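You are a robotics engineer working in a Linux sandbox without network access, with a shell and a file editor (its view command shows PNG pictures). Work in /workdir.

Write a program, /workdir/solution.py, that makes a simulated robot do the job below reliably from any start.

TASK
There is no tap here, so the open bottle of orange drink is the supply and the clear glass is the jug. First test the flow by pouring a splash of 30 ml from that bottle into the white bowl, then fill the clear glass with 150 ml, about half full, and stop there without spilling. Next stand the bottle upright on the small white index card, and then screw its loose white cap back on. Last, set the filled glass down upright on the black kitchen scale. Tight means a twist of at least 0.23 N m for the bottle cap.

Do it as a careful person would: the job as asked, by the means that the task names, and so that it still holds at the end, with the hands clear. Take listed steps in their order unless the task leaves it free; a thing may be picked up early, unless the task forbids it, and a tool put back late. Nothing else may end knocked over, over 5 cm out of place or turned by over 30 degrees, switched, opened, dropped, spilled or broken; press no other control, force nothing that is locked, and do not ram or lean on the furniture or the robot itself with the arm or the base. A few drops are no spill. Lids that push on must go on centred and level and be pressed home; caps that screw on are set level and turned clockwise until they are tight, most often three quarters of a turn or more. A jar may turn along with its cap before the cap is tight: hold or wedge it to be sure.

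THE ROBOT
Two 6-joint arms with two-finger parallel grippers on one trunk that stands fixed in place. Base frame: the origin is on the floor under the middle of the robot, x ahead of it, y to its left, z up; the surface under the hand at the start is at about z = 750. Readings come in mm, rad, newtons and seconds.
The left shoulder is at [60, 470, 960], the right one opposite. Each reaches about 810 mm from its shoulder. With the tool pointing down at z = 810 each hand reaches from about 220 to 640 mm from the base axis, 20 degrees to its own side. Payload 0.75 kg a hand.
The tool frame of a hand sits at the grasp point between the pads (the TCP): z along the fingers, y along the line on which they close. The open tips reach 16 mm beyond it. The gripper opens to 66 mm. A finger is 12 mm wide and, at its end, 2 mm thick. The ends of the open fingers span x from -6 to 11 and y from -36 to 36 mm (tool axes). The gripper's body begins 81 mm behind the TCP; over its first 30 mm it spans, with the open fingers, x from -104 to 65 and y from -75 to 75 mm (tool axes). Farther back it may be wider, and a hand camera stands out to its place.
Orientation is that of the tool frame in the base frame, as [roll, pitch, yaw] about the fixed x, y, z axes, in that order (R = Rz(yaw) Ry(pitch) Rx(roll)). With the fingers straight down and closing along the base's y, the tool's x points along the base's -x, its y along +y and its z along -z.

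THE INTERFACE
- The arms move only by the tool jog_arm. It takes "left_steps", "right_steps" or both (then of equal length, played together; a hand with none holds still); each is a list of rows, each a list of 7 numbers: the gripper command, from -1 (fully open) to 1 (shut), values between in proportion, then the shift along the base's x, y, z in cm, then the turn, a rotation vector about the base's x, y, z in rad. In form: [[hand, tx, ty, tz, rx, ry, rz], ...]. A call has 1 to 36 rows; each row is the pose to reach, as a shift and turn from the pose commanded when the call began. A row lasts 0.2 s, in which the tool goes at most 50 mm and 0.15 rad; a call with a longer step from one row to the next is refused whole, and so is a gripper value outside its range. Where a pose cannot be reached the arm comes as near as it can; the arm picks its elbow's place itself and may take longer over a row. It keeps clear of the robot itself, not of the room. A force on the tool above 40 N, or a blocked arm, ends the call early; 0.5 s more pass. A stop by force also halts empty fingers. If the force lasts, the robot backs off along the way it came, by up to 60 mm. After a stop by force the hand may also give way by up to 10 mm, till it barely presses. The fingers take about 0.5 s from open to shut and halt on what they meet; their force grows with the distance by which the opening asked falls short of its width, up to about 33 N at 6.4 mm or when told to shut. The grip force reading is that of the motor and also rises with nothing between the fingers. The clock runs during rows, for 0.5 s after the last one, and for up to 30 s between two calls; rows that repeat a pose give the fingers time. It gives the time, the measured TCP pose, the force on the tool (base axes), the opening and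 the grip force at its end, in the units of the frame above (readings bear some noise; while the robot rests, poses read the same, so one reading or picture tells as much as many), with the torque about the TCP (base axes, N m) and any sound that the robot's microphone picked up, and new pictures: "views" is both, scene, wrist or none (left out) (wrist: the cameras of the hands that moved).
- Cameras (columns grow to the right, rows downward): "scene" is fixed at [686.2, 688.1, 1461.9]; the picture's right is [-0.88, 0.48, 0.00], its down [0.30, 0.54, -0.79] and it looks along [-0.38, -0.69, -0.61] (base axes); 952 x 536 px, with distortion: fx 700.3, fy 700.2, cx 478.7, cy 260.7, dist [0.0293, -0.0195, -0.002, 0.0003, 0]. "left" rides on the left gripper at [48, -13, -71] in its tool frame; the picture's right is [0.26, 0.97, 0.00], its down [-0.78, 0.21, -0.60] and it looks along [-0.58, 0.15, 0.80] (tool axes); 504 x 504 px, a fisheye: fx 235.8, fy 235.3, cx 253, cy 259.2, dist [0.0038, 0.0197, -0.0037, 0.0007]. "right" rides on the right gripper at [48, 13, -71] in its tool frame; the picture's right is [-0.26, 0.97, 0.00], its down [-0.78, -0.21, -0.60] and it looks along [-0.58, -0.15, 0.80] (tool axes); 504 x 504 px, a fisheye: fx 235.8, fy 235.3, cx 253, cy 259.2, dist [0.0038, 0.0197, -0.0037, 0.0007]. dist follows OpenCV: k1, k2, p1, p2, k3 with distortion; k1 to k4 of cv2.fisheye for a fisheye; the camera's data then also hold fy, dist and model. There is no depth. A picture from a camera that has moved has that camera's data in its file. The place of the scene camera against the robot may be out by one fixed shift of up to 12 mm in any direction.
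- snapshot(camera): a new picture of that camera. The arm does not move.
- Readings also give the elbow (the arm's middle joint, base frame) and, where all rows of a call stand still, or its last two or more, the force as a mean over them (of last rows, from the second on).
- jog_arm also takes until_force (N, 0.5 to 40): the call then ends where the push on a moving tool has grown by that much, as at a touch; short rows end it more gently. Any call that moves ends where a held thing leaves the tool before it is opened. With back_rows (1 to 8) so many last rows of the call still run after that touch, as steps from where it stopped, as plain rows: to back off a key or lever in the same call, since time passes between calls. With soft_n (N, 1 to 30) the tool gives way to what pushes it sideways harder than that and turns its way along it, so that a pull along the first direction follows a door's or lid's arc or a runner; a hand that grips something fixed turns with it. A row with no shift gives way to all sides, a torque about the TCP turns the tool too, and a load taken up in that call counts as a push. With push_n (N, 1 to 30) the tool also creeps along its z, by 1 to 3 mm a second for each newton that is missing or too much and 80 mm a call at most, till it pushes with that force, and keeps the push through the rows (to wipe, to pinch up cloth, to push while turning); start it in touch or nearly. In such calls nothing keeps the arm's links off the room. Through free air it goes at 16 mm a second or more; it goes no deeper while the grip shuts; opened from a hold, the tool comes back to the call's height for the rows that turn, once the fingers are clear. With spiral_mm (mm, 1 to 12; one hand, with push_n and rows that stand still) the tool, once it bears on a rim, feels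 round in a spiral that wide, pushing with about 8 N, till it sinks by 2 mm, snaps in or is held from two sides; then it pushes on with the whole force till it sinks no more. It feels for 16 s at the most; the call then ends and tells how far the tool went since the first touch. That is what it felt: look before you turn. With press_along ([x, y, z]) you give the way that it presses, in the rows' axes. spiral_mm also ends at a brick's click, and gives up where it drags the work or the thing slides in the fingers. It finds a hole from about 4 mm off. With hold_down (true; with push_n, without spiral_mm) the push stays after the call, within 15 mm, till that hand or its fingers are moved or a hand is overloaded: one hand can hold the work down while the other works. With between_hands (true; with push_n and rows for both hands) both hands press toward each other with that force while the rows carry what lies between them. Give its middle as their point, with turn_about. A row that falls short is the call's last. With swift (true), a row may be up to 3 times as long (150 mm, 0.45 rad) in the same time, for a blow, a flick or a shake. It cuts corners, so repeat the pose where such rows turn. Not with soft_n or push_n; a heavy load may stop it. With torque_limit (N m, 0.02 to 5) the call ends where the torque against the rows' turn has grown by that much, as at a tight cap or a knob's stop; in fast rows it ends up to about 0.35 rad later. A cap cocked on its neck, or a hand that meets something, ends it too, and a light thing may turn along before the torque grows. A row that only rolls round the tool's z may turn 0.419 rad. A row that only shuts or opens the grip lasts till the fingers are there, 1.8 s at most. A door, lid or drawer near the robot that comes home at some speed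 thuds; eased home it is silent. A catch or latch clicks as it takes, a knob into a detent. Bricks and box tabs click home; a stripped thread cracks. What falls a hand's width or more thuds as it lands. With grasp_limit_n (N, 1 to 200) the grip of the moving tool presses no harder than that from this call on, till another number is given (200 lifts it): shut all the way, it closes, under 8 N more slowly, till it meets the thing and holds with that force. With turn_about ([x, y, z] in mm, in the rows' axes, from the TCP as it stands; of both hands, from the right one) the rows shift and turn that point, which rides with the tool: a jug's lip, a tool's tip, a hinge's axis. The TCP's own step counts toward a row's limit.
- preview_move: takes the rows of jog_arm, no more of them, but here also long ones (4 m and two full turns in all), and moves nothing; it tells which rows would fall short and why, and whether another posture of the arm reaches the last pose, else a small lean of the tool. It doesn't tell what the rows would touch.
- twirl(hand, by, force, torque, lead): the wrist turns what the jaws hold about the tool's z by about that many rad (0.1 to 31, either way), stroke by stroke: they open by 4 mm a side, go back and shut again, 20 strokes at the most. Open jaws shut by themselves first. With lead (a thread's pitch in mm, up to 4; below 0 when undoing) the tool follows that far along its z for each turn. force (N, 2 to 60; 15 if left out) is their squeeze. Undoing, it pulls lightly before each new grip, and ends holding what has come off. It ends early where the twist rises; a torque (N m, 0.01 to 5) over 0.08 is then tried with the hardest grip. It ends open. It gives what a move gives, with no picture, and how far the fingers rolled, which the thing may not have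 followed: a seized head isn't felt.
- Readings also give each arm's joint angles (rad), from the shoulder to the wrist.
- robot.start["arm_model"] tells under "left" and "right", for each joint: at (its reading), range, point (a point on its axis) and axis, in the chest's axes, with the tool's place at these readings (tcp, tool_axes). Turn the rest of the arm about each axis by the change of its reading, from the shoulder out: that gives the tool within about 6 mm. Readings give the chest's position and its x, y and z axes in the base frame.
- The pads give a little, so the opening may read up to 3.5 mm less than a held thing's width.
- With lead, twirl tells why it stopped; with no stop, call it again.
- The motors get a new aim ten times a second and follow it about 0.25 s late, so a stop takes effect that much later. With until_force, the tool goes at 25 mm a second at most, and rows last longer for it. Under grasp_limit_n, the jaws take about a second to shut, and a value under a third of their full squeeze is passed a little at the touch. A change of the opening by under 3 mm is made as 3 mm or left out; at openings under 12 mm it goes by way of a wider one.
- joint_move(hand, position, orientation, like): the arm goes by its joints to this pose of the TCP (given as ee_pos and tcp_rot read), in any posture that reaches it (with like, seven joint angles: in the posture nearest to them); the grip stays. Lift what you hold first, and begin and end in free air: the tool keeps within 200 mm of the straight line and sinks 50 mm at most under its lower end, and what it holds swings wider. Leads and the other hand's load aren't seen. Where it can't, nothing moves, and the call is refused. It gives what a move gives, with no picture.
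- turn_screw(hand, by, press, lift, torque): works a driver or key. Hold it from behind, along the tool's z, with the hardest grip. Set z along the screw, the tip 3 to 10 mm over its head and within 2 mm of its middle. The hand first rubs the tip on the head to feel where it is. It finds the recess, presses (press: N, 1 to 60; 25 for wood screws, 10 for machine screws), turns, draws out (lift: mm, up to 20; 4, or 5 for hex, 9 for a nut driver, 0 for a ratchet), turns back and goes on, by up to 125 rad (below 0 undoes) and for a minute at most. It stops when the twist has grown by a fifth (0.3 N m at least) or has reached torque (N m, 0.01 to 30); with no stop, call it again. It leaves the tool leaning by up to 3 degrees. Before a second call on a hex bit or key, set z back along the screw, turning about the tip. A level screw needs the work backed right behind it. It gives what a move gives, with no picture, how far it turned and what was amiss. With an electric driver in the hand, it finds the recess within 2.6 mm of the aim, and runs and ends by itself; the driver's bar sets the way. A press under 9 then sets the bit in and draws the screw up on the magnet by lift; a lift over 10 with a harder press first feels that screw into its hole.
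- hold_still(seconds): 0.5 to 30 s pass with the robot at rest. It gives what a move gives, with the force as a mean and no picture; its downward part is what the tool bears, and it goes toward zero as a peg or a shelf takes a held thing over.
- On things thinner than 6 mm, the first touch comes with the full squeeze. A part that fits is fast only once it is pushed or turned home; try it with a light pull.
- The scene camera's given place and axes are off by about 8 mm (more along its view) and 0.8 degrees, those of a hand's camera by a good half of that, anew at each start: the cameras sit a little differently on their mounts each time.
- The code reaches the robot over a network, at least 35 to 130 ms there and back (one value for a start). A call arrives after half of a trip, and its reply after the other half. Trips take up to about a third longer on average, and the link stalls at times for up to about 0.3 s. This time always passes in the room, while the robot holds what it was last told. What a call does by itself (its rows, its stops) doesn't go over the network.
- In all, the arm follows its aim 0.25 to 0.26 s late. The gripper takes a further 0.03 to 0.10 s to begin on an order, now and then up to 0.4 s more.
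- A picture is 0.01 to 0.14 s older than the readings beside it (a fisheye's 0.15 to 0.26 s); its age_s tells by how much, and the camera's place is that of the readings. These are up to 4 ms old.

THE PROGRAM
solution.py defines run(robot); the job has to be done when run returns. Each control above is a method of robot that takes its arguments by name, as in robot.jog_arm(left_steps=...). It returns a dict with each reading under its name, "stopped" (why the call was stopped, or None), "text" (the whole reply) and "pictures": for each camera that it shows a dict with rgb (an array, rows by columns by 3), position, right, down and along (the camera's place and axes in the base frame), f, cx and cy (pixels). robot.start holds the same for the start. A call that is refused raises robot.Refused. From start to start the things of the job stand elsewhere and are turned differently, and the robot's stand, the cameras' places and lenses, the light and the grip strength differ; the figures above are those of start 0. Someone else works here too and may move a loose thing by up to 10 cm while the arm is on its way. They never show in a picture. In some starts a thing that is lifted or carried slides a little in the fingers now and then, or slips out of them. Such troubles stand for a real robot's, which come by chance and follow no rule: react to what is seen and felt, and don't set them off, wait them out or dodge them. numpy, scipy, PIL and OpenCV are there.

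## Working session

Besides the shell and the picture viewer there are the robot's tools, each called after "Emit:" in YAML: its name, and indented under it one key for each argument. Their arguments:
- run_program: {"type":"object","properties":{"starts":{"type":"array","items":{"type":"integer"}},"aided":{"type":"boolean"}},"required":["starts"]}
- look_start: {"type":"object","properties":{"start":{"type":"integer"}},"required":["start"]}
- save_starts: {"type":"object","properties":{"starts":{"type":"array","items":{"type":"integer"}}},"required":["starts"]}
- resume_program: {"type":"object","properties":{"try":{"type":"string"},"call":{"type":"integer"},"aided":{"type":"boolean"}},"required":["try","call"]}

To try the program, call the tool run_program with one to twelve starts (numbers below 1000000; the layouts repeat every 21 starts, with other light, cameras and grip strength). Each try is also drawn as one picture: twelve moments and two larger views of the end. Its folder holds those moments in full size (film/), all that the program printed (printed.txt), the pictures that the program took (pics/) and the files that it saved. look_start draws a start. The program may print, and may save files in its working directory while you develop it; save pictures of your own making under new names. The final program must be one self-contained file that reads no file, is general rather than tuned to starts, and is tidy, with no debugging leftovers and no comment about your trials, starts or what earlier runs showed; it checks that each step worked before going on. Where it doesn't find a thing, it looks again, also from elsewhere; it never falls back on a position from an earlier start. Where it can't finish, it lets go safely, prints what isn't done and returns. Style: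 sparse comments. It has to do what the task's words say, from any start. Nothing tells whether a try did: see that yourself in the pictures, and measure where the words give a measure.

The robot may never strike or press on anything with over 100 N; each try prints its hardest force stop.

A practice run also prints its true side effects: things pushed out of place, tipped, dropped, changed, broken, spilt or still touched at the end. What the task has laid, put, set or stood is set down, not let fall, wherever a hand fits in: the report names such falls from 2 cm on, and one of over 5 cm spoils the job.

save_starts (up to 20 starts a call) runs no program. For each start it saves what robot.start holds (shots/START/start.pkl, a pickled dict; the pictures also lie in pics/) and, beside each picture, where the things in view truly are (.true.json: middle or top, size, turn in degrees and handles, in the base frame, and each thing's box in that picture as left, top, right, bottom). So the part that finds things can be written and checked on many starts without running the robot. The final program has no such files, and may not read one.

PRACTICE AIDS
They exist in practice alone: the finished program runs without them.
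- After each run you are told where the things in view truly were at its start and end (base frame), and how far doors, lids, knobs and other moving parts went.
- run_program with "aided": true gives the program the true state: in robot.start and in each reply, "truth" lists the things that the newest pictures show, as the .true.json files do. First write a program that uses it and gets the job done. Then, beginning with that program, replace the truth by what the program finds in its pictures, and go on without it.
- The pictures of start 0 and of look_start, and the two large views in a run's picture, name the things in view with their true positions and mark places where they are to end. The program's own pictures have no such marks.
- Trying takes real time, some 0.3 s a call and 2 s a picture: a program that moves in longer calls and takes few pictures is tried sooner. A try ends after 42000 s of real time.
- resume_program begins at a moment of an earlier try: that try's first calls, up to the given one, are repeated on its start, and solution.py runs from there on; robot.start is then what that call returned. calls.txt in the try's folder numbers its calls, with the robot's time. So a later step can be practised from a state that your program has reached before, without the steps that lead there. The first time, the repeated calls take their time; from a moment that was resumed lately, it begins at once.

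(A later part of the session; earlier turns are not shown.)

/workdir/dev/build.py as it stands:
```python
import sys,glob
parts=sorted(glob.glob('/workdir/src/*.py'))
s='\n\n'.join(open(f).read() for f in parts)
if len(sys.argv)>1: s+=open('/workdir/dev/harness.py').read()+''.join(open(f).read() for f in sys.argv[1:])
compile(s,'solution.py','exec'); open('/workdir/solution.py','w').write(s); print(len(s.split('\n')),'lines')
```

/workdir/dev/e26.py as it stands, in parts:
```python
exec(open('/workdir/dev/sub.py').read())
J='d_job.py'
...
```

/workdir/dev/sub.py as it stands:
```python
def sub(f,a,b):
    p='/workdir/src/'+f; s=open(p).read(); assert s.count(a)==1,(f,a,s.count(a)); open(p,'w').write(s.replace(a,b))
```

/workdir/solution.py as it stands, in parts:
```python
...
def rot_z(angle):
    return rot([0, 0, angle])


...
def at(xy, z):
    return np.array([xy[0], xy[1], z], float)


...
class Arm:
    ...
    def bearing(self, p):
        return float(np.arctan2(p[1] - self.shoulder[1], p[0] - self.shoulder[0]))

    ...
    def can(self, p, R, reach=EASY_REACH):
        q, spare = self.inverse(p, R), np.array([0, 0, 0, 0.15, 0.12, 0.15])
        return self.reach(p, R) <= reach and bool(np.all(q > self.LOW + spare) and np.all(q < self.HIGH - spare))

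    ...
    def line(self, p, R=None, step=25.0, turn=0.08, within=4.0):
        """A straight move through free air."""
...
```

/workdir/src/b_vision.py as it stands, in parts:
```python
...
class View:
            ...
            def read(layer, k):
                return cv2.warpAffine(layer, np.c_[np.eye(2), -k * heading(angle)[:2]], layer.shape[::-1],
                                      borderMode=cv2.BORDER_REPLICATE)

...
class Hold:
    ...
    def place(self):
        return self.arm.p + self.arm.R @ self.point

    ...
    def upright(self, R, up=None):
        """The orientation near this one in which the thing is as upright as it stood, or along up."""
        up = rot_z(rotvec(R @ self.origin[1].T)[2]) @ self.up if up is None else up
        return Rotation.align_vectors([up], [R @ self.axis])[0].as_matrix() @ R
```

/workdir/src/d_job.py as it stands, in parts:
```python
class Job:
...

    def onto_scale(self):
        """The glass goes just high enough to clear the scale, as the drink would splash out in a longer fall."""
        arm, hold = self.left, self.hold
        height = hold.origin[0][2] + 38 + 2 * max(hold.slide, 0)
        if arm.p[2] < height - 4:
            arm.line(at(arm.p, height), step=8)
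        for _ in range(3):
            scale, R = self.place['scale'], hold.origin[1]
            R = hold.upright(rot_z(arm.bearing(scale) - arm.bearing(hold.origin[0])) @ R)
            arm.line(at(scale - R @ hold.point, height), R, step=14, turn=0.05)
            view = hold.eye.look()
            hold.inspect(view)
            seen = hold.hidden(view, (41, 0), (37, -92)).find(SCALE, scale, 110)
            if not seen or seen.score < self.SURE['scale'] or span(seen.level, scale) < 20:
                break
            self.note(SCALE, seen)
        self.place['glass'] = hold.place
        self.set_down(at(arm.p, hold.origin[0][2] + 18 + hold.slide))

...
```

```bash
cd /workdir; sed -n 308,380p src/d_job.py; ls runs | tail -8; tail -40 runs/045_start125/log.txt
```

```text
    def spot_on_card(self):
        """The card's middle, or so far along the card that the left hand can reach the bottle to hold it."""
        shifts = sorted(((along, across, 0) for along in range(-24, 25) for across in range(-4, 5)), key=np.linalg.norm)
        spots = self.place['card'] + shifts @ rot_z(self.yaw['card']).T
        return min(spots, key=lambda spot: max(span(spot + self.to_left, self.left.shoulder), 792))

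    def stand_bottle(self):
        arm, seen_by_left = self.right, self.place['bottle']

        def over_card(card):
            offset, R = self.side_on(arm, at(card, TABLE + 187))
            return offset + UP * 187, R

        def take(arm):
            self.take_bottle(arm)
            if span(seen_by_left, self.place['bottle']) < 40 and span(seen_by_left, self.place['card']) > 70:
                self.to_left = at(seen_by_left - self.place['bottle'], 0)

        self.survey([CARD, CAP], [arm, self.left], near=self.VIEWS[1][3])
        self.draw_card()
        self.card_up = self.approach(arm, CARD, over_card, [(70, 50)])[2]
        self.carry(arm, take, self.onto_card)
        self.mend_stand()

    def mend_stand(self):
        for _ in range(3):
            if self.on_card():
                return
            self.carry(self.right, self.take_bottle, self.onto_card)
        raise Trouble('the bottle does not stand on the card')

    def on_card(self):
        """Whether the bottle stands on the card. It hides much of it, so a poor fit counts only where the card is expected."""
        view, card = self.eyes[self.right].look(), self.place['card']
        if not self.sight(self.right, self.bottle, 40, view):
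            return False
        view.hide(self.place['bottle'], UP, *BOTTLE_RINGS)
        seen = view.polish(CARD, view.refine(CARD, card, self.yaw['card']), card, 30)
        if seen.score > 0.5:
            self.note(CARD, seen)
        else:
            self.sight(self.right, CARD, 130, view)
        along, across, _ = rot_z(-self.yaw['card']) @ (self.place['bottle'] - self.place['card'])
        return abs(along) < 40 and abs(across) < 17

    def onto_card(self):
        arm, hold, spot = self.right, self.hold, self.spot_on_card()
        way = [arm.p + (spot - arm.p) * u for u in np.linspace(0.3, 1, 8)]
        if arm.burden(arm.q) > 565 or min(self.gap(p, 36, 'glass') for p in way) < 12:
            self.hoist_bottle()
        R = self.side_on(arm, at(spot, TABLE + 187))[1]
        # The loaded hand droops, which swings the bottle's foot back.
        ahead = 6 * R[:, 2]
        arm.line(at(spot + ahead - R @ hold.point, arm.p[2]), hold.upright(R, self.card_up), step=18)
        self.check_bottle()
        self.place['bottle'] = at(spot, spot[2] + 185)
        self.set_down(at(spot + ahead - R @ hold.point, hold.origin[0][2] + hold.slide))

    def cap_pitch(self):
        """The steepest pitch at which the right hand can turn the cap on the bottle."""
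        arm, p = self.right, self.place['bottle'] + UP * 28
        for pitch in np.arange(np.pi / 2, 0.55, -0.05):
            R = tool(arm.bearing(p) + 0.75, pitch)
            if arm.can(p, R, 535) and arm.can(p - R[:, 2] * 50, R, 550):
                return pitch
        raise Trouble('the right hand cannot reach the top of the bottle')

    def cap_grip(self, R):
        """From the middle of the cap's top to the hand, with the fingertips 3 mm short of the cap's lower edge."""
        return at(-R @ [5, 0, 10], -12 - (R @ [11, 0, 16])[2])

    def take_cap(self, arm):
        def pose(place):
044_start129
044_start130
044_start134
044_start135
045_start116
045_start125
045_start129
045_start135
33 card ([473, -246, 751], 152, 827)
62 draw_card None ([458, -213, 751], 152, 791) [ 470.3 -251.3  749.4]
94 spot_on_card [ 462.6 -225.   760.9] ([458, -213, 751], 152, 791) [ 462.6 -225.   760.9] [ 0.5 30.1  0. ]
112 on_card True ([458, -213, 751], 152, 791) B ([459, -220, 854], -16, 797) cap ([380, -140, 757], -90, 689)
176   L clamp<hold_bottle 53.8 z 921.27 r 783.81 F [-3.7  4.8  6.9] g 33.6
177   L clamp<hold_bottle 55.3 z 920.46 r 783.75 F [-2.1  1.6 14.1] g 33.0
177 renew_clamp None 55.3
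177 hold_bottle [ 476.7 -205.8  940.8] 55.3 B ([463, -217, 854], -12, 796) cap ([449, -431, 1097], -105, 981)
180   L seat_cap<screw_on 55.3 z 921.63 r 783.91 F [-2.5  5.1 14.4] g 33.3
180 renew_clamp None 55.3
202 check_cap None [ 462.  -219.2  962.8] B ([464, -217, 854], -12, 797) cap ([464, -216, 956], -103, 796)
205   L over_cap<tighten_cap 54.1 z 921.91 r 784.06 F [-3.3  3.7 16.5] g 32.5
212 renew_clamp None 54.1
221   L turn_cap<tighten_cap 54.1 z 923.36 r 784.36 F [-0.8  0.4 14.5] g 31.4
221 turn_cap False 1.4 0.03 54.1
230 renew_clamp None 54.0
239 turn_cap False 2.8 0.05 54.0
247 renew_clamp None 54.0
257 turn_cap False 4.19 0.03 54.0
265 renew_clamp None 54.0
278 turn_cap True 4.84 0.52 54.0
287   L hands_off<screw_on 54.0 z 922.26 r 783.94 F [ 4.3 -6.4 12.7] g 30.9
289   L hands_off<screw_on 49.2 z 927.44 r 785.21 F [-11.3  12.4   4.4] g 28.2
329 on_card True ([458, -213, 751], 152, 791) B ([464, -217, 854], -11, 797) cap ([464, -217, 952], -20, 797)
340 CAPPED B ([464, -217, 854], -11, 797) cap ([464, -217, 952], -20, 797) ([458, -213, 751], 152, 791)
364   G take_glass<carry rise 23.48 burden 558.18 slide 0.0 ([521, 80, 815], 11, 604)
365   G take_glass<carry rise 32.87 burden 558.94 slide 0.0 ([523, 77, 825], 11, 607)
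365   G take_glass<carry rise 32.87 burden 558.94 slide 0.0 ([523, 77, 825], 11, 607)
366   G onto_scale<carry rise 45.31 burden 559.26 slide 4.16 ([523, 77, 837], 11, 607)
366 TROUBLE Trouble the left hand cannot reach [327.0, 30.0, 884.0] B ([464, -217, 854], -11, 797) cap ([464, -217, 952], -20, 797)
366 ERR Trouble('the left hand cannot reach [327.0, 30.0, 884.0]')
```

```bash
cd /workdir; cat > dev/e27.py <<'EOF'
exec(open('/workdir/dev/sub.py').read())
sub('d_job.py','''    def onto_scale(self):
''','''    def over_scale(self, height):
        """The pose that holds the glass over the scale, turned as far as keeps the wrist within its range."""
        arm, hold, scale = self.left, self.hold, self.place['scale']
        turn = arm.bearing(scale) - arm.bearing(hold.origin[0])
        hands = [hold.upright(rot_z(turn + more) @ hold.origin[1]) for more in np.arange(0, 0.61, 0.1)]
        poses = [(at(scale - R @ hold.point, height), R) for R in hands]
        return next((pose for pose in poses if arm.can(*pose, 580)), poses[2])

    def onto_scale(self):
''')
sub('d_job.py','''            scale, R = self.place['scale'], hold.origin[1]
            R = hold.upright(rot_z(arm.bearing(scale) - arm.bearing(hold.origin[0])) @ R)
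            arm.line(at(scale - R @ hold.point, height), R, step=14, turn=0.05)
''','''            scale = self.place['scale']
            arm.line(*self.over_scale(height), step=14, turn=0.05)
''')
EOF
python3 dev/e27.py; python3 dev/build.py; cp solution.py old/sol46.py; cat dev/x3.py >> solution.py; python3 -c "import ast;ast.parse(open('solution.py').read())"; grep -n "class Hold" -A75 src/b_vision.py src/c_pour.py | head -120
```

```text
1689 lines
src/b_vision.py:310:class Hold:
src/b_vision.py-311-    """How a round thing sits in a hand: the middle of its top ring and its axis, in the tool's frame."""
src/b_vision.py-312-
src/b_vision.py-313-    def __init__(self, eye, shape, place, up):
src/b_vision.py-314-        arm = self.arm = eye.arm
src/b_vision.py-315-        self.eye, self.shape, self.origin = eye, shape, (arm.p, arm.R)
src/b_vision.py-316-        self.point, self.axis = arm.R.T @ (place - arm.p), arm.R.T @ up
src/b_vision.py-317-        self.seen = self.inspect()
src/b_vision.py-318-        self.first, self.up = self.point, arm.R @ self.axis
src/b_vision.py-319-
src/b_vision.py-320-    @property
src/b_vision.py-321-    def place(self):
src/b_vision.py-322-        return self.arm.p + self.arm.R @ self.point
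src/b_vision.py-323-
src/b_vision.py-324-    @property
src/b_vision.py-325-    def slide(self):
src/b_vision.py-326-        return float((self.first - self.point) @ self.axis)
src/b_vision.py-327-
src/b_vision.py-328-    def inspect(self, view=None):
src/b_vision.py-329-        arm, lean = self.arm, 0.08 if self.shape.name == 'bottle' else 0.03
src/b_vision.py-330-        seen = (view or self.eye.look()).held(self.shape, self.place, arm.R @ self.axis, lean)
src/b_vision.py-331-        if seen.score > 0.42:
src/b_vision.py-332-            axis = arm.R.T @ seen.up
src/b_vision.py-333-            axis[1] *= self.shape is GLASS or self.shape.name == 'bottle' and abs(axis[1]) > 0.07
src/b_vision.py-334-            self.point, self.axis = arm.R.T @ (seen.place - arm.p), axis / np.linalg.norm(axis)
src/b_vision.py-335-        return seen.score > 0.42
src/b_vision.py-336-
src/b_vision.py-337-    def hidden(self, view, *rings):
src/b_vision.py-338-        """This picture without the held thing, whose shape is given as for View.hide."""
src/b_vision.py-339-        return view.hide(self.place, self.arm.R @ self.axis, *rings)
src/b_vision.py-340-
src/b_vision.py-341-    def upright(self, R, up=None):
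src/b_vision.py-342-        """The orientation near this one in which the thing is as upright as it stood, or along up."""
src/b_vision.py-343-        up = rot_z(rotvec(R @ self.origin[1].T)[2]) @ self.up if up is None else up
src/b_vision.py-344-        return Rotation.align_vectors([up], [R @ self.axis])[0].as_matrix() @ R
```

Emit:
run_program:
  starts: [125,132]
  aided: true

```text
start 125: the program ran to its end; ended at 396 s after 215 calls; force stops 0; side effects: none; picture: runs/046_start125/film.png
truly, at the start (base frame, mm): sports drink bottle middle [496.0, -29.0, 852.0], turned -4.0 degrees; cereal bowl middle [384.0, 258.0, 784.0], turned -143.0 degrees; tumbler middle [515.0, 80.0, 796.0], turned 1.0 degrees; index card middle [473.0, -246.0, 751.0], turned 152.0 degrees; kitchen scale middle [315.0, 20.0, 759.0], turned -90.0 degrees; bottle cap middle [380.0, -140.0, 757.0], turned -90.0 degrees; kitchen scale tare button middle [229.0, -35.0, 769.0], slid to -0.0 (shut 0.0, open 2.0); shaker lid middle [627.0, 235.0, 831.0], turned -52.0 degrees; pepper dial middle [626.0, 236.0, 830.0], turned to 90.0 degrees (shut 0.0, open 90.0); paracord middle [580.0, 153.0, 753.0]; shaker lid middle [656.0, 198.0, 831.0], turned -70.0 degrees; salt dial middle [657.0, 198.0, 830.0], turned to 0.0 degrees (shut 0.0, open 90.0); pepper shaker middle [627.0, 235.0, 791.0], turned -52.0 degrees; salt shaker middle [656.0, 198.0, 791.0], turned -70.0 degrees
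truly, at the end (base frame, mm): sports drink bottle middle [465.0, -218.0, 854.0], turned -11.0 degrees; cereal bowl middle [384.0, 258.0, 784.0], turned -143.0 degrees; tumbler middle [307.0, 2.0, 814.0], turned -7.0 degrees; index card middle [460.0, -211.0, 751.0], turned 152.0 degrees; kitchen scale middle [315.0, 20.0, 759.0], turned -90.0 degrees; bottle cap middle [465.0, -218.0, 952.0], turned -11.0 degrees; paracord offcut middle [521.0, -456.0, 752.0]; paracord offcut middle [516.0, 526.0, 752.0]; shaker lid middle [627.0, 235.0, 831.0], turned -52.0 degrees; pepper dial middle [626.0, 236.0, 830.0], turned to 90.0 degrees (shut 0.0, open 90.0); paracord middle [603.0, -315.0, 753.0]; pepper shaker middle [627.0, 235.0, 791.0], turned -52.0 degrees; shaker lid middle [656.0, 198.0, 831.0], turned -70.0 degrees; salt dial middle [657.0, 198.0, 830.0], turned to 0.0 degrees (shut 0.0, open 90.0); candle lid middle [750.0, -400.0, 791.0], turned -90.0 degrees; cord lock middle [585.0, -669.0, 756.0], turned -75.0 degrees
truly, parts that move: kitchen scale tare button slides from 0 (shut) to 2 (open) mm: -0 at the start, -0 to -0 on the way, -0 at the end; pepper dial turns from 0 (shut) to 90 (open) degrees: 90 at the start, 90 to 90 on the way, 90 at the end; salt dial turns from 0 (shut) to 90 (open) degrees: 0 at the start, 0 to 0 on the way, 0 at the end; left sunglasses arm turns from 0 (shut) to 82 (open) degrees: -0 at the start, -0 to -0 on the way, -0 at the end; right sunglasses arm turns from 0 (shut) to 90 (open) degrees: 0 at the start, 0 to 0 on the way, 0 at the end

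start 132: the program ran to its end; ended at 399 s after 230 calls; force stops 0; side effects: none; picture: runs/046_start132/film.png
truly, at the start (base frame, mm): sports drink bottle middle [482.0, -35.0, 852.0], turned -169.0 degrees; cereal bowl middle [385.0, 287.0, 784.0], turned 4.0 degrees; tumbler middle [487.0, 79.0, 796.0], turned -84.0 degrees; index card middle [476.0, -203.0, 751.0], turned -16.0 degrees; kitchen scale middle [315.0, 70.0, 759.0], turned -90.0 degrees; kitchen scale tare button middle [229.0, 15.0, 769.0], slid to -0.0 (shut 0.0, open 2.0); bottle cap middle [380.0, -90.0, 757.0], turned -90.0 degrees
truly, at the end (base frame, mm): sports drink bottle middle [452.0, -208.0, 854.0], turned 174.0 degrees; cereal bowl middle [385.0, 287.0, 784.0], turned 4.0 degrees; tumbler middle [315.0, 57.0, 814.0], turned -90.0 degrees; index card middle [476.0, -204.0, 751.0], turned -16.0 degrees; kitchen scale middle [315.0, 70.0, 759.0], turned -90.0 degrees; bottle cap middle [452.0, -208.0, 952.0], turned -45.0 degrees; paracord offcut middle [521.0, -406.0, 752.0]; black plunger middle [574.0, -621.0, 756.0], slid to -0.0 (shut 0.0, open 4.0); cord lock middle [585.0, -619.0, 756.0], turned -75.0 degrees; paracord middle [603.0, -265.0, 753.0]; salt shaker middle [656.0, 248.0, 791.0], turned -70.0 degrees; candle lid middle [750.0, -350.0, 791.0], turned -90.0 degrees; paracord middle [580.0, 203.0, 753.0]
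truly, parts that move: kitchen scale tare button slides from 0 (shut) to 2 (open) mm: -0 at the start, -0 to -0 on the way, -0 at the end; black plunger slides from 0 (shut) to 4 (open) mm: -0 at the start, -0 to -0 on the way, -0 at the end; pepper dial turns from 0 (shut) to 90 (open) degrees: 90 at the start, 90 to 90 on the way, 90 at the end; salt dial turns from 0 (shut) to 90 (open) degrees: 0 at the start, 0 to 0 on the way, 0 at the end; left sunglasses arm turns from 0 (shut) to 82 (open) degrees: -0 at the start, -0 to -0 on the way, -0 at the end; right sunglasses arm turns from 0 (shut) to 90 (open) degrees: 0 at the start, 0 to 0 on the way, 0 at the end; gas lever slides from 0 (shut) to 3 (open) mm: -0 at the start, -0 to -0 on the way, -0 at the end; spark wheel turns from 0 (shut) to 360 (open) degrees: 0 at the start, 0 to 0 on the way, 0 at the end
```

```bash
cd /workdir; tail -3 runs/046_start125/log.txt runs/046_start132/log.txt 2>/dev/null || (tail -n 3 runs/046_start125/log.txt; tail -n 3 runs/046_start132/log.txt); python3 dev/build.py; cmp solution.py old/sol46.py && echo same; grep -c truth solution.py
```

```text
378   G set_down<onto_scale rise 20.2 burden 478.47 slide 7.95 ([306, 2, 814], -7, 529)
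379   G set_down<onto_scale rise 20.2 burden 478.47 slide 7.95 ([306, 2, 814], -7, 529)
396 DONE ([307, 2, 814], -7, 529) ([315, 20, 759], -90, 517)
380   G set_down<onto_scale rise 17.42 burden 441.86 slide 3.62 ([315, 56, 814], -90, 486)
380   G set_down<onto_scale rise 17.42 burden 441.86 slide 3.62 ([315, 56, 814], -90, 486)
399 DONE ([315, 57, 814], -90, 485) ([315, 70, 759], -90, 474)
1689 lines
same
0
```

Emit:
run_program:
  starts: [137,138,139,140,141,142]

```text
start 137: the program ran to its end; ended at 538 s after 397 calls; force stops 0; side effects: none; picture: runs/047_start137/film.png
truly, at the start (base frame, mm): sports drink bottle middle [554.0, -6.0, 852.0], turned -169.0 degrees; cereal bowl middle [488.0, 333.0, 784.0], turned -19.0 degrees; tumbler middle [540.0, 90.0, 796.0], turned -90.0 degrees; index card middle [553.0, -183.0, 751.0], turned -96.0 degrees; kitchen scale middle [386.0, 69.0, 759.0], turned 171.0 degrees; kitchen scale tare button middle [344.0, 162.0, 769.0], slid to -0.0 (shut 0.0, open 2.0); black plunger middle [624.0, -621.0, 756.0], slid to -0.0 (shut 0.0, open 4.0); cord lock middle [635.0, -619.0, 756.0], turned -75.0 degrees; bottle cap middle [430.0, -90.0, 757.0], turned -90.0 degrees
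truly, at the end (base frame, mm): sports drink bottle middle [549.0, -168.0, 854.0], turned 175.0 degrees; cereal bowl middle [488.0, 333.0, 784.0], turned -19.0 degrees; tumbler middle [381.0, 61.0, 814.0], turned -97.0 degrees; index card middle [544.0, -164.0, 751.0], turned -97.0 degrees; kitchen scale middle [386.0, 69.0, 759.0], turned 172.0 degrees; bottle cap middle [549.0, -168.0, 952.0], turned -46.0 degrees; paracord offcut middle [571.0, -406.0, 752.0]; shaker lid middle [676.0, 286.0, 831.0], turned -52.0 degrees; pepper dial middle [676.0, 286.0, 830.0], turned to 90.0 degrees (shut 0.0, open 90.0); paracord offcut middle [566.0, 576.0, 752.0]; shaker lid middle [706.0, 248.0, 831.0], turned -70.0 degrees; pepper shaker middle [676.0, 286.0, 791.0], turned -52.0 degrees; salt dial middle [707.0, 248.0, 830.0], turned to 0.0 degrees (shut 0.0, open 90.0); black plunger middle [624.0, -621.0, 756.0], slid to -0.0 (shut 0.0, open 4.0); cord lock middle [635.0, -619.0, 756.0], turned -75.0 degrees; paracord middle [653.0, -265.0, 753.0]
truly, parts that move: kitchen scale tare button slides from 0 (shut) to 2 (open) mm: -0 at the start, -0 to -0 on the way, -0 at the end; black plunger slides from 0 (shut) to 4 (open) mm: -0 at the start, -0 to -0 on the way, -0 at the end; pepper dial turns from 0 (shut) to 90 (open) degrees: 90 at the start, 90 to 90 on the way, 90 at the end; salt dial turns from 0 (shut) to 90 (open) degrees: 0 at the start, 0 to 0 on the way, 0 at the end; left sunglasses arm turns from 0 (shut) to 82 (open) degrees: -0 at the start, -0 to -0 on the way, -0 at the end; right sunglasses arm turns from 0 (shut) to 90 (open) degrees: 0 at the start, 0 to 0 on the way, 0 at the end; spark wheel turns from 0 (shut) to 360 (open) degrees: 0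 at the start, 0 to 0 on the way, 0 at the end
The bowl holds about 35 ml.
The glass holds about 147 ml.
Done.

start 138: the program ran to its end; ended at 507 s after 334 calls; force stops 0; side effects: none; picture: runs/047_start138/film.png
truly, at the start (base frame, mm): sports drink bottle middle [481.0, -28.0, 852.0], turned -91.0 degrees; cereal bowl middle [338.0, 252.0, 784.0], turned 100.0 degrees; tumbler middle [490.0, 94.0, 796.0], turned 102.0 degrees; index card middle [476.0, -255.0, 751.0], turned -44.0 degrees; kitchen scale middle [337.0, 27.0, 759.0], turned 0.0 degrees; bottle cap middle [380.0, -140.0, 757.0], turned -90.0 degrees; kitchen scale tare button middle [392.0, -59.0, 769.0], slid to -0.0 (shut 0.0, open 2.0)
truly, at the end (base frame, mm): sports drink bottle middle [457.0, -213.0, 854.0], turned -111.0 degrees; cereal bowl middle [338.0, 252.0, 784.0], turned 100.0 degrees; tumbler middle [337.0, 24.0, 814.0], turned 89.0 degrees; index card middle [461.0, -221.0, 751.0], turned -44.0 degrees; kitchen scale middle [337.0, 27.0, 759.0], turned 0.0 degrees; bottle cap middle [457.0, -213.0, 952.0], turned -51.0 degrees; paracord offcut middle [521.0, -456.0, 752.0]; paracord offcut middle [516.0, 526.0, 752.0]; shaker lid middle [627.0, 235.0, 831.0], turned -52.0 degrees; pepper dial middle [626.0, 236.0, 830.0], turned to 90.0 degrees (shut 0.0, open 90.0); paracord middle [603.0, -315.0, 753.0]; pepper shaker middle [627.0, 235.0, 791.0], turned -52.0 degrees; shaker lid middle [656.0, 198.0, 831.0], turned -70.0 degrees; salt dial middle [657.0, 198.0, 830.0], turned to 0.0 degrees (shut 0.0, open 90.0); candle lid middle [750.0, -400.0, 791.0], turned -90.0 degrees; cord lock middle [585.0, -669.0, 756.0], turned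 -75.0 degrees
truly, parts that move: kitchen scale tare button slides from 0 (shut) to 2 (open) mm: -0 at the start, -0 to -0 on the way, -0 at the end; pepper dial turns from 0 (shut) to 90 (open) degrees: 90 at the start, 90 to 90 on the way, 90 at the end; salt dial turns from 0 (shut) to 90 (open) degrees: 0 at the start, 0 to 0 on the way, 0 at the end; left sunglasses arm turns from 0 (shut) to 82 (open) degrees: -0 at the start, -0 to -0 on the way, -0 at the end; right sunglasses arm turns from 0 (shut) to 90 (open) degrees: 0 at the start, 0 to 0 on the way, 0 at the end; green plunger slides from 0 (shut) to 4 (open) mm: -0 at the start, -0 to -0 on the way, -0 at the end
The bowl holds about 27 ml.
The glass holds about 143 ml.
Done.

start 139: the program ran to its end; ended at 568 s after 460 calls; force stops 0; side effects: spilled 25 ml or g; something was spilt; picture: runs/047_start139/film.png
truly, at the start (base frame, mm): sports drink bottle middle [494.0, 0.0, 852.0], turned -2.0 degrees; cereal bowl middle [412.0, 361.0, 784.0], turned 0.0 degrees; tumbler middle [490.0, 126.0, 796.0], turned -88.0 degrees; index card middle [477.0, -167.0, 751.0], turned -92.0 degrees; kitchen scale middle [315.0, 70.0, 759.0], turned -90.0 degrees; bottle cap middle [380.0, -90.0, 757.0], turned -90.0 degrees; kitchen scale tare button middle [229.0, 15.0, 769.0], slid to -0.0 (shut 0.0, open 2.0); shaker lid middle [627.0, 285.0, 831.0], turned -52.0 degrees; pepper dial middle [626.0, 286.0, 830.0], turned to 90.0 degrees (shut 0.0, open 90.0); shaker lid middle [656.0, 248.0, 831.0], turned -70.0 degrees; salt dial middle [657.0, 248.0, 830.0], turned to 0.0 degrees (shut 0.0, open 90.0); paracord middle [580.0, 203.0, 753.0]; pepper shaker middle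 [627.0, 285.0, 791.0], turned -52.0 degrees; salt shaker middle [656.0, 248.0, 791.0], turned -70.0 degrees; paracord middle [603.0, -265.0, 753.0]
truly, at the end (base frame, mm): sports drink bottle middle [477.0, -165.0, 854.0], turned -8.0 degrees; cereal bowl middle [412.0, 361.0, 784.0], turned 0.0 degrees; tumbler middle [319.0, 53.0, 814.0], turned -82.0 degrees; index card middle [477.0, -167.0, 751.0], turned -92.0 degrees; kitchen scale middle [315.0, 70.0, 759.0], turned -90.0 degrees; bottle cap middle [477.0, -165.0, 952.0], turned -32.0 degrees; shaker lid middle [627.0, 285.0, 831.0], turned -52.0 degrees; pepper dial middle [626.0, 286.0, 830.0], turned to 90.0 degrees (shut 0.0, open 90.0); paracord offcut middle [521.0, -406.0, 752.0]; shaker lid middle [656.0, 248.0, 831.0], turned -70.0 degrees; salt dial middle [657.0, 248.0, 830.0], turned to 0.0 degrees (shut 0.0, open 90.0); pepper shaker middle [627.0, 285.0, 791.0], turned -52.0 degrees; salt shaker middle [656.0, 248.0, 791.0], turned -70.0 degrees; cord lock middle [585.0, -619.0, 756.0], turned -75.0 degrees; paracord middle [603.0, -265.0, 753.0]; paracord middle [580.0, 203.0, 753.0]
truly, parts that move: kitchen scale tare button slides from 0 (shut) to 2 (open) mm: -0 at the start, -0 to -0 on the way, -0 at the end; pepper dial turns from 0 (shut) to 90 (open) degrees: 90 at the start, 90 to 90 on the way, 90 at the end; salt dial turns from 0 (shut) to 90 (open) degrees: 0 at the start, 0 to 0 on the way, 0 at the end; left sunglasses arm turns from 0 (shut) to 82 (open) degrees: -0 at the start, -0 to -0 on the way, -0 at the end; right sunglasses arm turns from 0 (shut) to 90 (open) degrees: 0 at the start, 0 to 0 on the way, 0 at the end; gas lever slides from 0 (shut) to 3 (open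) mm: -0 at the start, -0 to -0 on the way, -0 at the end; spark wheel turns from 0 (shut) to 360 (open) degrees: 0 at the start, 0 to 0 on the way, 0 at the end
Looking for the bottle, as the left hand lost what it held.
The bowl holds about 29 ml.
Gripping anew, as the bottle has slid.
The glass holds about 142 ml.
Looking for the glass, as the left hand lost what it held.
Done.

start 140: the program ran to its end; ended at 545 s after 483 calls; force stops 0; side effects: none; picture: runs/047_start140/film.png
truly, at the start (base frame, mm): sports drink bottle middle [484.0, -39.0, 852.0], turned -99.0 degrees; cereal bowl middle [347.0, 278.0, 784.0], turned -10.0 degrees; tumbler middle [504.0, 136.0, 796.0], turned 14.0 degrees; index card middle [476.0, -197.0, 751.0], turned -62.0 degrees; kitchen scale middle [315.0, 70.0, 759.0], turned -90.0 degrees; black plunger middle [574.0, -622.0, 756.0], slid to -0.0 (shut 0.0, open 4.0); kitchen scale tare button middle [229.0, 15.0, 769.0], slid to -0.0 (shut 0.0, open 2.0); cord lock middle [585.0, -619.0, 756.0], turned -75.0 degrees; bottle cap middle [380.0, -90.0, 757.0], turned -90.0 degrees; shaker lid middle [627.0, 285.0, 831.0], turned -52.0 degrees; pepper dial middle [626.0, 286.0, 830.0], turned to 90.0 degrees (shut 0.0, open 90.0)
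truly, at the end (base frame, mm): sports drink bottle middle [479.0, -195.0, 854.0], turned -103.0 degrees; cereal bowl middle [347.0, 278.0, 784.0], turned -10.0 degrees; tumbler middle [504.0, 136.0, 796.0], turned 14.0 degrees; index card middle [477.0, -196.0, 751.0], turned -62.0 degrees; kitchen scale middle [315.0, 70.0, 759.0], turned -90.0 degrees; shaker lid middle [627.0, 285.0, 831.0], turned -52.0 degrees; pepper dial middle [626.0, 286.0, 830.0], turned to 90.0 degrees (shut 0.0, open 90.0); paracord offcut middle [521.0, -406.0, 752.0]; paracord offcut middle [516.0, 576.0, 752.0]; shaker lid middle [656.0, 248.0, 831.0], turned -70.0 degrees; salt dial middle [657.0, 248.0, 830.0], turned to 0.0 degrees (shut 0.0, open 90.0); pepper shaker middle [627.0, 285.0, 791.0], turned -52.0 degrees; bottle cap middle [526.0, -190.0, 771.0], turned -73.0 degrees; paracord middle [603.0, -265.0, 753.0]; black plunger middle [574.0, -622.0, 756.0], slid to -0.0 (shut 0.0, open 4.0); cord lock middle [585.0, -619.0, 756.0], turned -75.0 degrees
truly, parts that move: black plunger slides from 0 (shut) to 4 (open) mm: -0 at the start, -0 to -0 on the way, -0 at the end; kitchen scale tare button slides from 0 (shut) to 2 (open) mm: -0 at the start, -0 to -0 on the way, -0 at the end; pepper dial turns from 0 (shut) to 90 (open) degrees: 90 at the start, 90 to 90 on the way, 90 at the end; salt dial turns from 0 (shut) to 90 (open) degrees: 0 at the start, 0 to 0 on the way, 0 at the end; left sunglasses arm turns from 0 (shut) to 82 (open) degrees: -0 at the start, -0 to -0 on the way, -0 at the end; right sunglasses arm turns from 0 (shut) to 90 (open) degrees: 0 at the start, 0 to 0 on the way, 0 at the end
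The bowl holds about 27 ml.
Gripping anew, as the bottle has slid.
The glass holds about 147 ml.
Looking for the cap, as the cap is not on the bottle.
Stopped, as the right hand cannot reach [607.0, 284.0, 777.0]. Not done: screw the cap on; set the glass on the scale

start 141: the program ran to its end; ended at 479 s after 392 calls; force stops 0; side effects: none; picture: runs/047_start141/film.png
truly, at the start (base frame, mm): sports drink bottle middle [510.0, 10.0, 852.0], turned -90.0 degrees; cereal bowl middle [416.0, 350.0, 784.0], turned 176.0 degrees; tumbler middle [506.0, 189.0, 796.0], turned 76.0 degrees; index card middle [480.0, -100.0, 751.0], turned -90.0 degrees; kitchen scale middle [315.0, 120.0, 759.0], turned -90.0 degrees; kitchen scale tare button middle [229.0, 65.0, 769.0], slid to -0.0 (shut 0.0, open 2.0); black plunger middle [574.0, -572.0, 756.0], slid to -0.0 (shut 0.0, open 4.0); shaker lid middle [627.0, 335.0, 831.0], turned -52.0 degrees; pepper dial middle [626.0, 336.0, 830.0], turned to 90.0 degrees (shut 0.0, open 90.0); cord lock middle [585.0, -569.0, 756.0], turned -75.0 degrees; paracord middle [580.0, 253.0, 753.0]; shaker lid middle [656.0, 298.0, 831.0], turned -70.0 degrees; salt dial middle [657.0, 298.0, 830.0], turned to 0.0 degrees (shut 0.0, open 90.0); pepper shaker middle [627.0, 335.0, 791.0], turned -52.0 degrees; bottle cap middle [380.0, -40.0, 757.0], turned -90.0 degrees; salt shaker middle [656.0, 298.0, 791.0], turned -70.0 degrees
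truly, at the end (base frame, mm): sports drink bottle middle [478.0, -98.0, 854.0], turned -93.0 degrees; cereal bowl middle [416.0, 350.0, 784.0], turned 176.0 degrees; tumbler middle [312.0, 112.0, 814.0], turned 58.0 degrees; index card middle [480.0, -99.0, 751.0], turned -90.0 degrees; kitchen scale middle [315.0, 120.0, 759.0], turned -90.0 degrees; shaker lid middle [627.0, 335.0, 831.0], turned -52.0 degrees; pepper dial middle [626.0, 336.0, 830.0], turned to 90.0 degrees (shut 0.0, open 90.0); paracord offcut middle [521.0, -356.0, 752.0]; shaker lid middle [656.0, 298.0, 831.0], turned -70.0 degrees; bottle cap middle [478.0, -98.0, 952.0], turned -44.0 degrees; salt dial middle [657.0, 298.0, 830.0], turned to 0.0 degrees (shut 0.0, open 90.0); pepper shaker middle [627.0, 335.0, 791.0], turned -52.0 degrees; cord lock middle [585.0, -569.0, 756.0], turned -75.0 degrees; salt shaker middle [656.0, 298.0, 791.0], turned -70.0 degrees; paracord offcut middle [516.0, 626.0, 752.0]; paracord middle [580.0, 253.0, 753.0]
truly, parts that move: kitchen scale tare button slides from 0 (shut) to 2 (open) mm: -0 at the start, -0 to -0 on the way, -0 at the end; black plunger slides from 0 (shut) to 4 (open) mm: -0 at the start, -0 to -0 on the way, -0 at the end; pepper dial turns from 0 (shut) to 90 (open) degrees: 90 at the start, 90 to 90 on the way, 90 at the end; salt dial turns from 0 (shut) to 90 (open) degrees: 0 at the start, 0 to 0 on the way, 0 at the end; left sunglasses arm turns from 0 (shut) to 82 (open) degrees: -0 at the start, -0 to -0 on the way, -0 at the end; right sunglasses arm turns from 0 (shut) to 90 (open) degrees: 0 at the start, 0 to 0 on the way, 0 at the end; gas lever slides from 0 (shut) to 3 (open) mm: -0 at the start, -0 to -0 on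 the way, -0 at the end; spark wheel turns from 0 (shut) to 360 (open) degrees: 0 at the start, 0 to 0 on the way, 0 at the end
The bowl holds about 35 ml.
The glass holds about 150 ml.
Done.

start 142: the program ran to its end; ended at 490 s after 366 calls; force stops 0; side effects: none; picture: runs/047_start142/film.png
truly, at the start (base frame, mm): sports drink bottle middle [510.0, -40.0, 852.0], turned -90.0 degrees; cereal bowl middle [343.0, 316.0, 784.0], turned 158.0 degrees; tumbler middle [499.0, 81.0, 796.0], turned -139.0 degrees; index card middle [480.0, -150.0, 751.0], turned -90.0 degrees; kitchen scale middle [315.0, 70.0, 759.0], turned -90.0 degrees; kitchen scale tare button middle [229.0, 15.0, 769.0], slid to -0.0 (shut 0.0, open 2.0); bottle cap middle [380.0, -90.0, 757.0], turned -90.0 degrees; shaker lid middle [626.0, 286.0, 831.0], turned -52.0 degrees; pepper dial middle [626.0, 286.0, 830.0], turned to 90.0 degrees (shut 0.0, open 90.0); shaker lid middle [656.0, 248.0, 831.0], turned -70.0 degrees; salt dial middle [657.0, 248.0, 830.0], turned to 0.0 degrees (shut 0.0, open 90.0); paracord middle [580.0, 203.0, 753.0]; pepper shaker middle [626.0, 286.0, 791.0], turned -52.0 degrees; salt shaker middle [656.0, 248.0, 791.0], turned -70.0 degrees
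truly, at the end (base frame, mm): sports drink bottle middle [477.0, -150.0, 854.0], turned -97.0 degrees; cereal bowl middle [343.0, 316.0, 784.0], turned 158.0 degrees; tumbler middle [313.0, 69.0, 814.0], turned -146.0 degrees; index card middle [480.0, -150.0, 751.0], turned -90.0 degrees; kitchen scale middle [315.0, 70.0, 759.0], turned -90.0 degrees; bottle cap middle [477.0, -150.0, 952.0], turned -54.0 degrees; paracord offcut middle [521.0, -406.0, 752.0]; paracord offcut middle [516.0, 576.0, 752.0]; pepper shaker middle [626.0, 286.0, 791.0], turned -52.0 degrees; cord lock middle [585.0, -619.0, 756.0], turned -75.0 degrees; paracord middle [603.0, -265.0, 753.0]; salt shaker middle [656.0, 248.0, 791.0], turned -70.0 degrees; paracord middle [580.0, 203.0, 753.0]; candle lid middle [750.0, -350.0, 791.0], turned -90.0 degrees
truly, parts that move: kitchen scale tare button slides from 0 (shut) to 2 (open) mm: -0 at the start, -0 to -0 on the way, -0 at the end; pepper dial turns from 0 (shut) to 90 (open) degrees: 90 at the start, 90 to 90 on the way, 90 at the end; salt dial turns from 0 (shut) to 90 (open) degrees: 0 at the start, 0 to 0 on the way, 0 at the end; left sunglasses arm turns from 0 (shut) to 82 (open) degrees: -0 at the start, -0 to -0 on the way, -0 at the end; right sunglasses arm turns from 0 (shut) to 90 (open) degrees: 0 at the start, 0 to 0 on the way, 0 at the end; gas lever slides from 0 (shut) to 3 (open) mm: -0 at the start, -0 to -0 on the way, -0 at the end; spark wheel turns from 0 (shut) to 360 (open) degrees: 0 at the start, 0 to 0 on the way, 0 at the end; black plunger slides from 0 (shut) to 4 (open) mm: -0 at the start, -0 to -0 on the way, -0 at the end
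The bowl holds about 29 ml.
The glass holds about 146 ml.
Done.
```

```bash
cd /workdir; cmp solution.py old/sol46.py && echo same; ls runs/047_start139 runs/047_start140; ls runs/047_start139/pics | wc -l; cat dev/u0.py; cat dev/t93.py; cat dev/t94.py
```

```text
same
runs/047_start139:
calls.txt
film
film.png
pics
printed.txt
solution.py

runs/047_start140:
calls.txt
film
film.png
pics
printed.txt
solution.py
342
exec(open('/workdir/dev/off.py').read())
import os
MOUNT={'left':(np.array([48,-13,-71.]),np.array([[.26,.97,0],[-.78,.21,-.6],[-.58,.15,.8]]).T),'right':(np.array([48,13,-71.]),np.array([[-.26,.97,0],[-.78,-.21,-.6],[-.58,-.15,.8]]).T)}
def pics(run): return sorted(glob.glob(f'/workdir/runs/{run}/pics/*.json'),key=lambda p:int(os.path.basename(p).split('_')[0]))
def uview(p,opening=66):
    d=json.load(open(p)); d['rgb']=cv2.imread(p[:-4]+'png')[:,:,::-1].copy(); h=p.split('_')[-1][:-5]
    A=np.array([d['right'],d['down'],d['along']]).T; c=np.array(d['position']); m,M=MOUNT[h]
    R=Rotation.from_matrix(A@np.linalg.inv(M)).as_matrix(); tcp=c-R@m
    e=Eye.__new__(Eye); e.arm=type('A',(),dict(opening=opening))(); hidden=[]
    for side in (-1,1):
        top,inner=e.finger(side,np.linspace(80,0,9),np.linspace(0,95,9)); hidden.append(tcp+np.vstack([top,inner,[-10,150*side,-80]])@R.T)
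    v=View(d,c,A,tcp,hidden); v.R=R; v.name=os.path.basename(p)[:-5]; return v
def load(p):
    d=json.load(open(p)); d['rgb']=cv2.imread(p[:-4]+'png')[:,:,::-1].copy(); return d
def ueye(run,h):
    """an Eye in the tool frame, calibrated as the program would"""
    e=Eye.__new__(Eye); e.arm=type('A',(),dict(opening=66,p=np.zeros(3),R=np.eye(3)))(); m,M=MOUNT[h]; M=Rotation.from_matrix(M).as_matrix()
    P=[p for p in pics(run) if h in p]; e.place,e.axes=m,M; e.given=m,M; e.backlit=[load(P[0])['rgb']]
    for p in P[1:4]: e.view(load(p))
    return e
_EYES={}
def cview(p,opening=66):
    """the view as the program had it, with the calibrated mount"""
    run=p.split('/')[-3]; h=p.split('_')[-1][:-5]
    if (run,h) not in _EYES: _EYES[run,h]=ueye(run,h)
    e=_EYES[run,h]; u=uview(p,opening); e.arm=type('A',(),dict(opening=opening,p=u.tcp,R=u.R))(); e.backlit=[0]*4
    v=e.view(load(p)); v.R=u.R; v.name=u.name; return v
def numbered(run): return {int(os.path.basename(p).split('_')[0]):p for p in pics(run)}
exec(open('/workdir/dev/u0.py').read())
for run in sys.argv[1:]:
    P=pics(run); print(run,' '.join(os.path.basename(p)[:-5].replace('_left','L').replace('_right','R') for p in P))
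exec(open('/workdir/dev/u0.py').read())
ims=[]
for spec in sys.argv[1:]:
    run,ns=spec.split(':'); ns=[int(n) for n in ns.split(',')]
    for p in pics(run):
        if int(os.path.basename(p).split('_')[0]) in ns:
            im=cv2.resize(cv2.imread(p[:-4]+'png'),(400,400),interpolation=cv2.INTER_AREA); cv2.putText(im,run.split('start')[-1]+' '+os.path.basename(p)[:5],(3,18),0,.6,(0,255,255),2); ims.append(im)
sheet(ims,5,'/workdir/view/w2.png')
```

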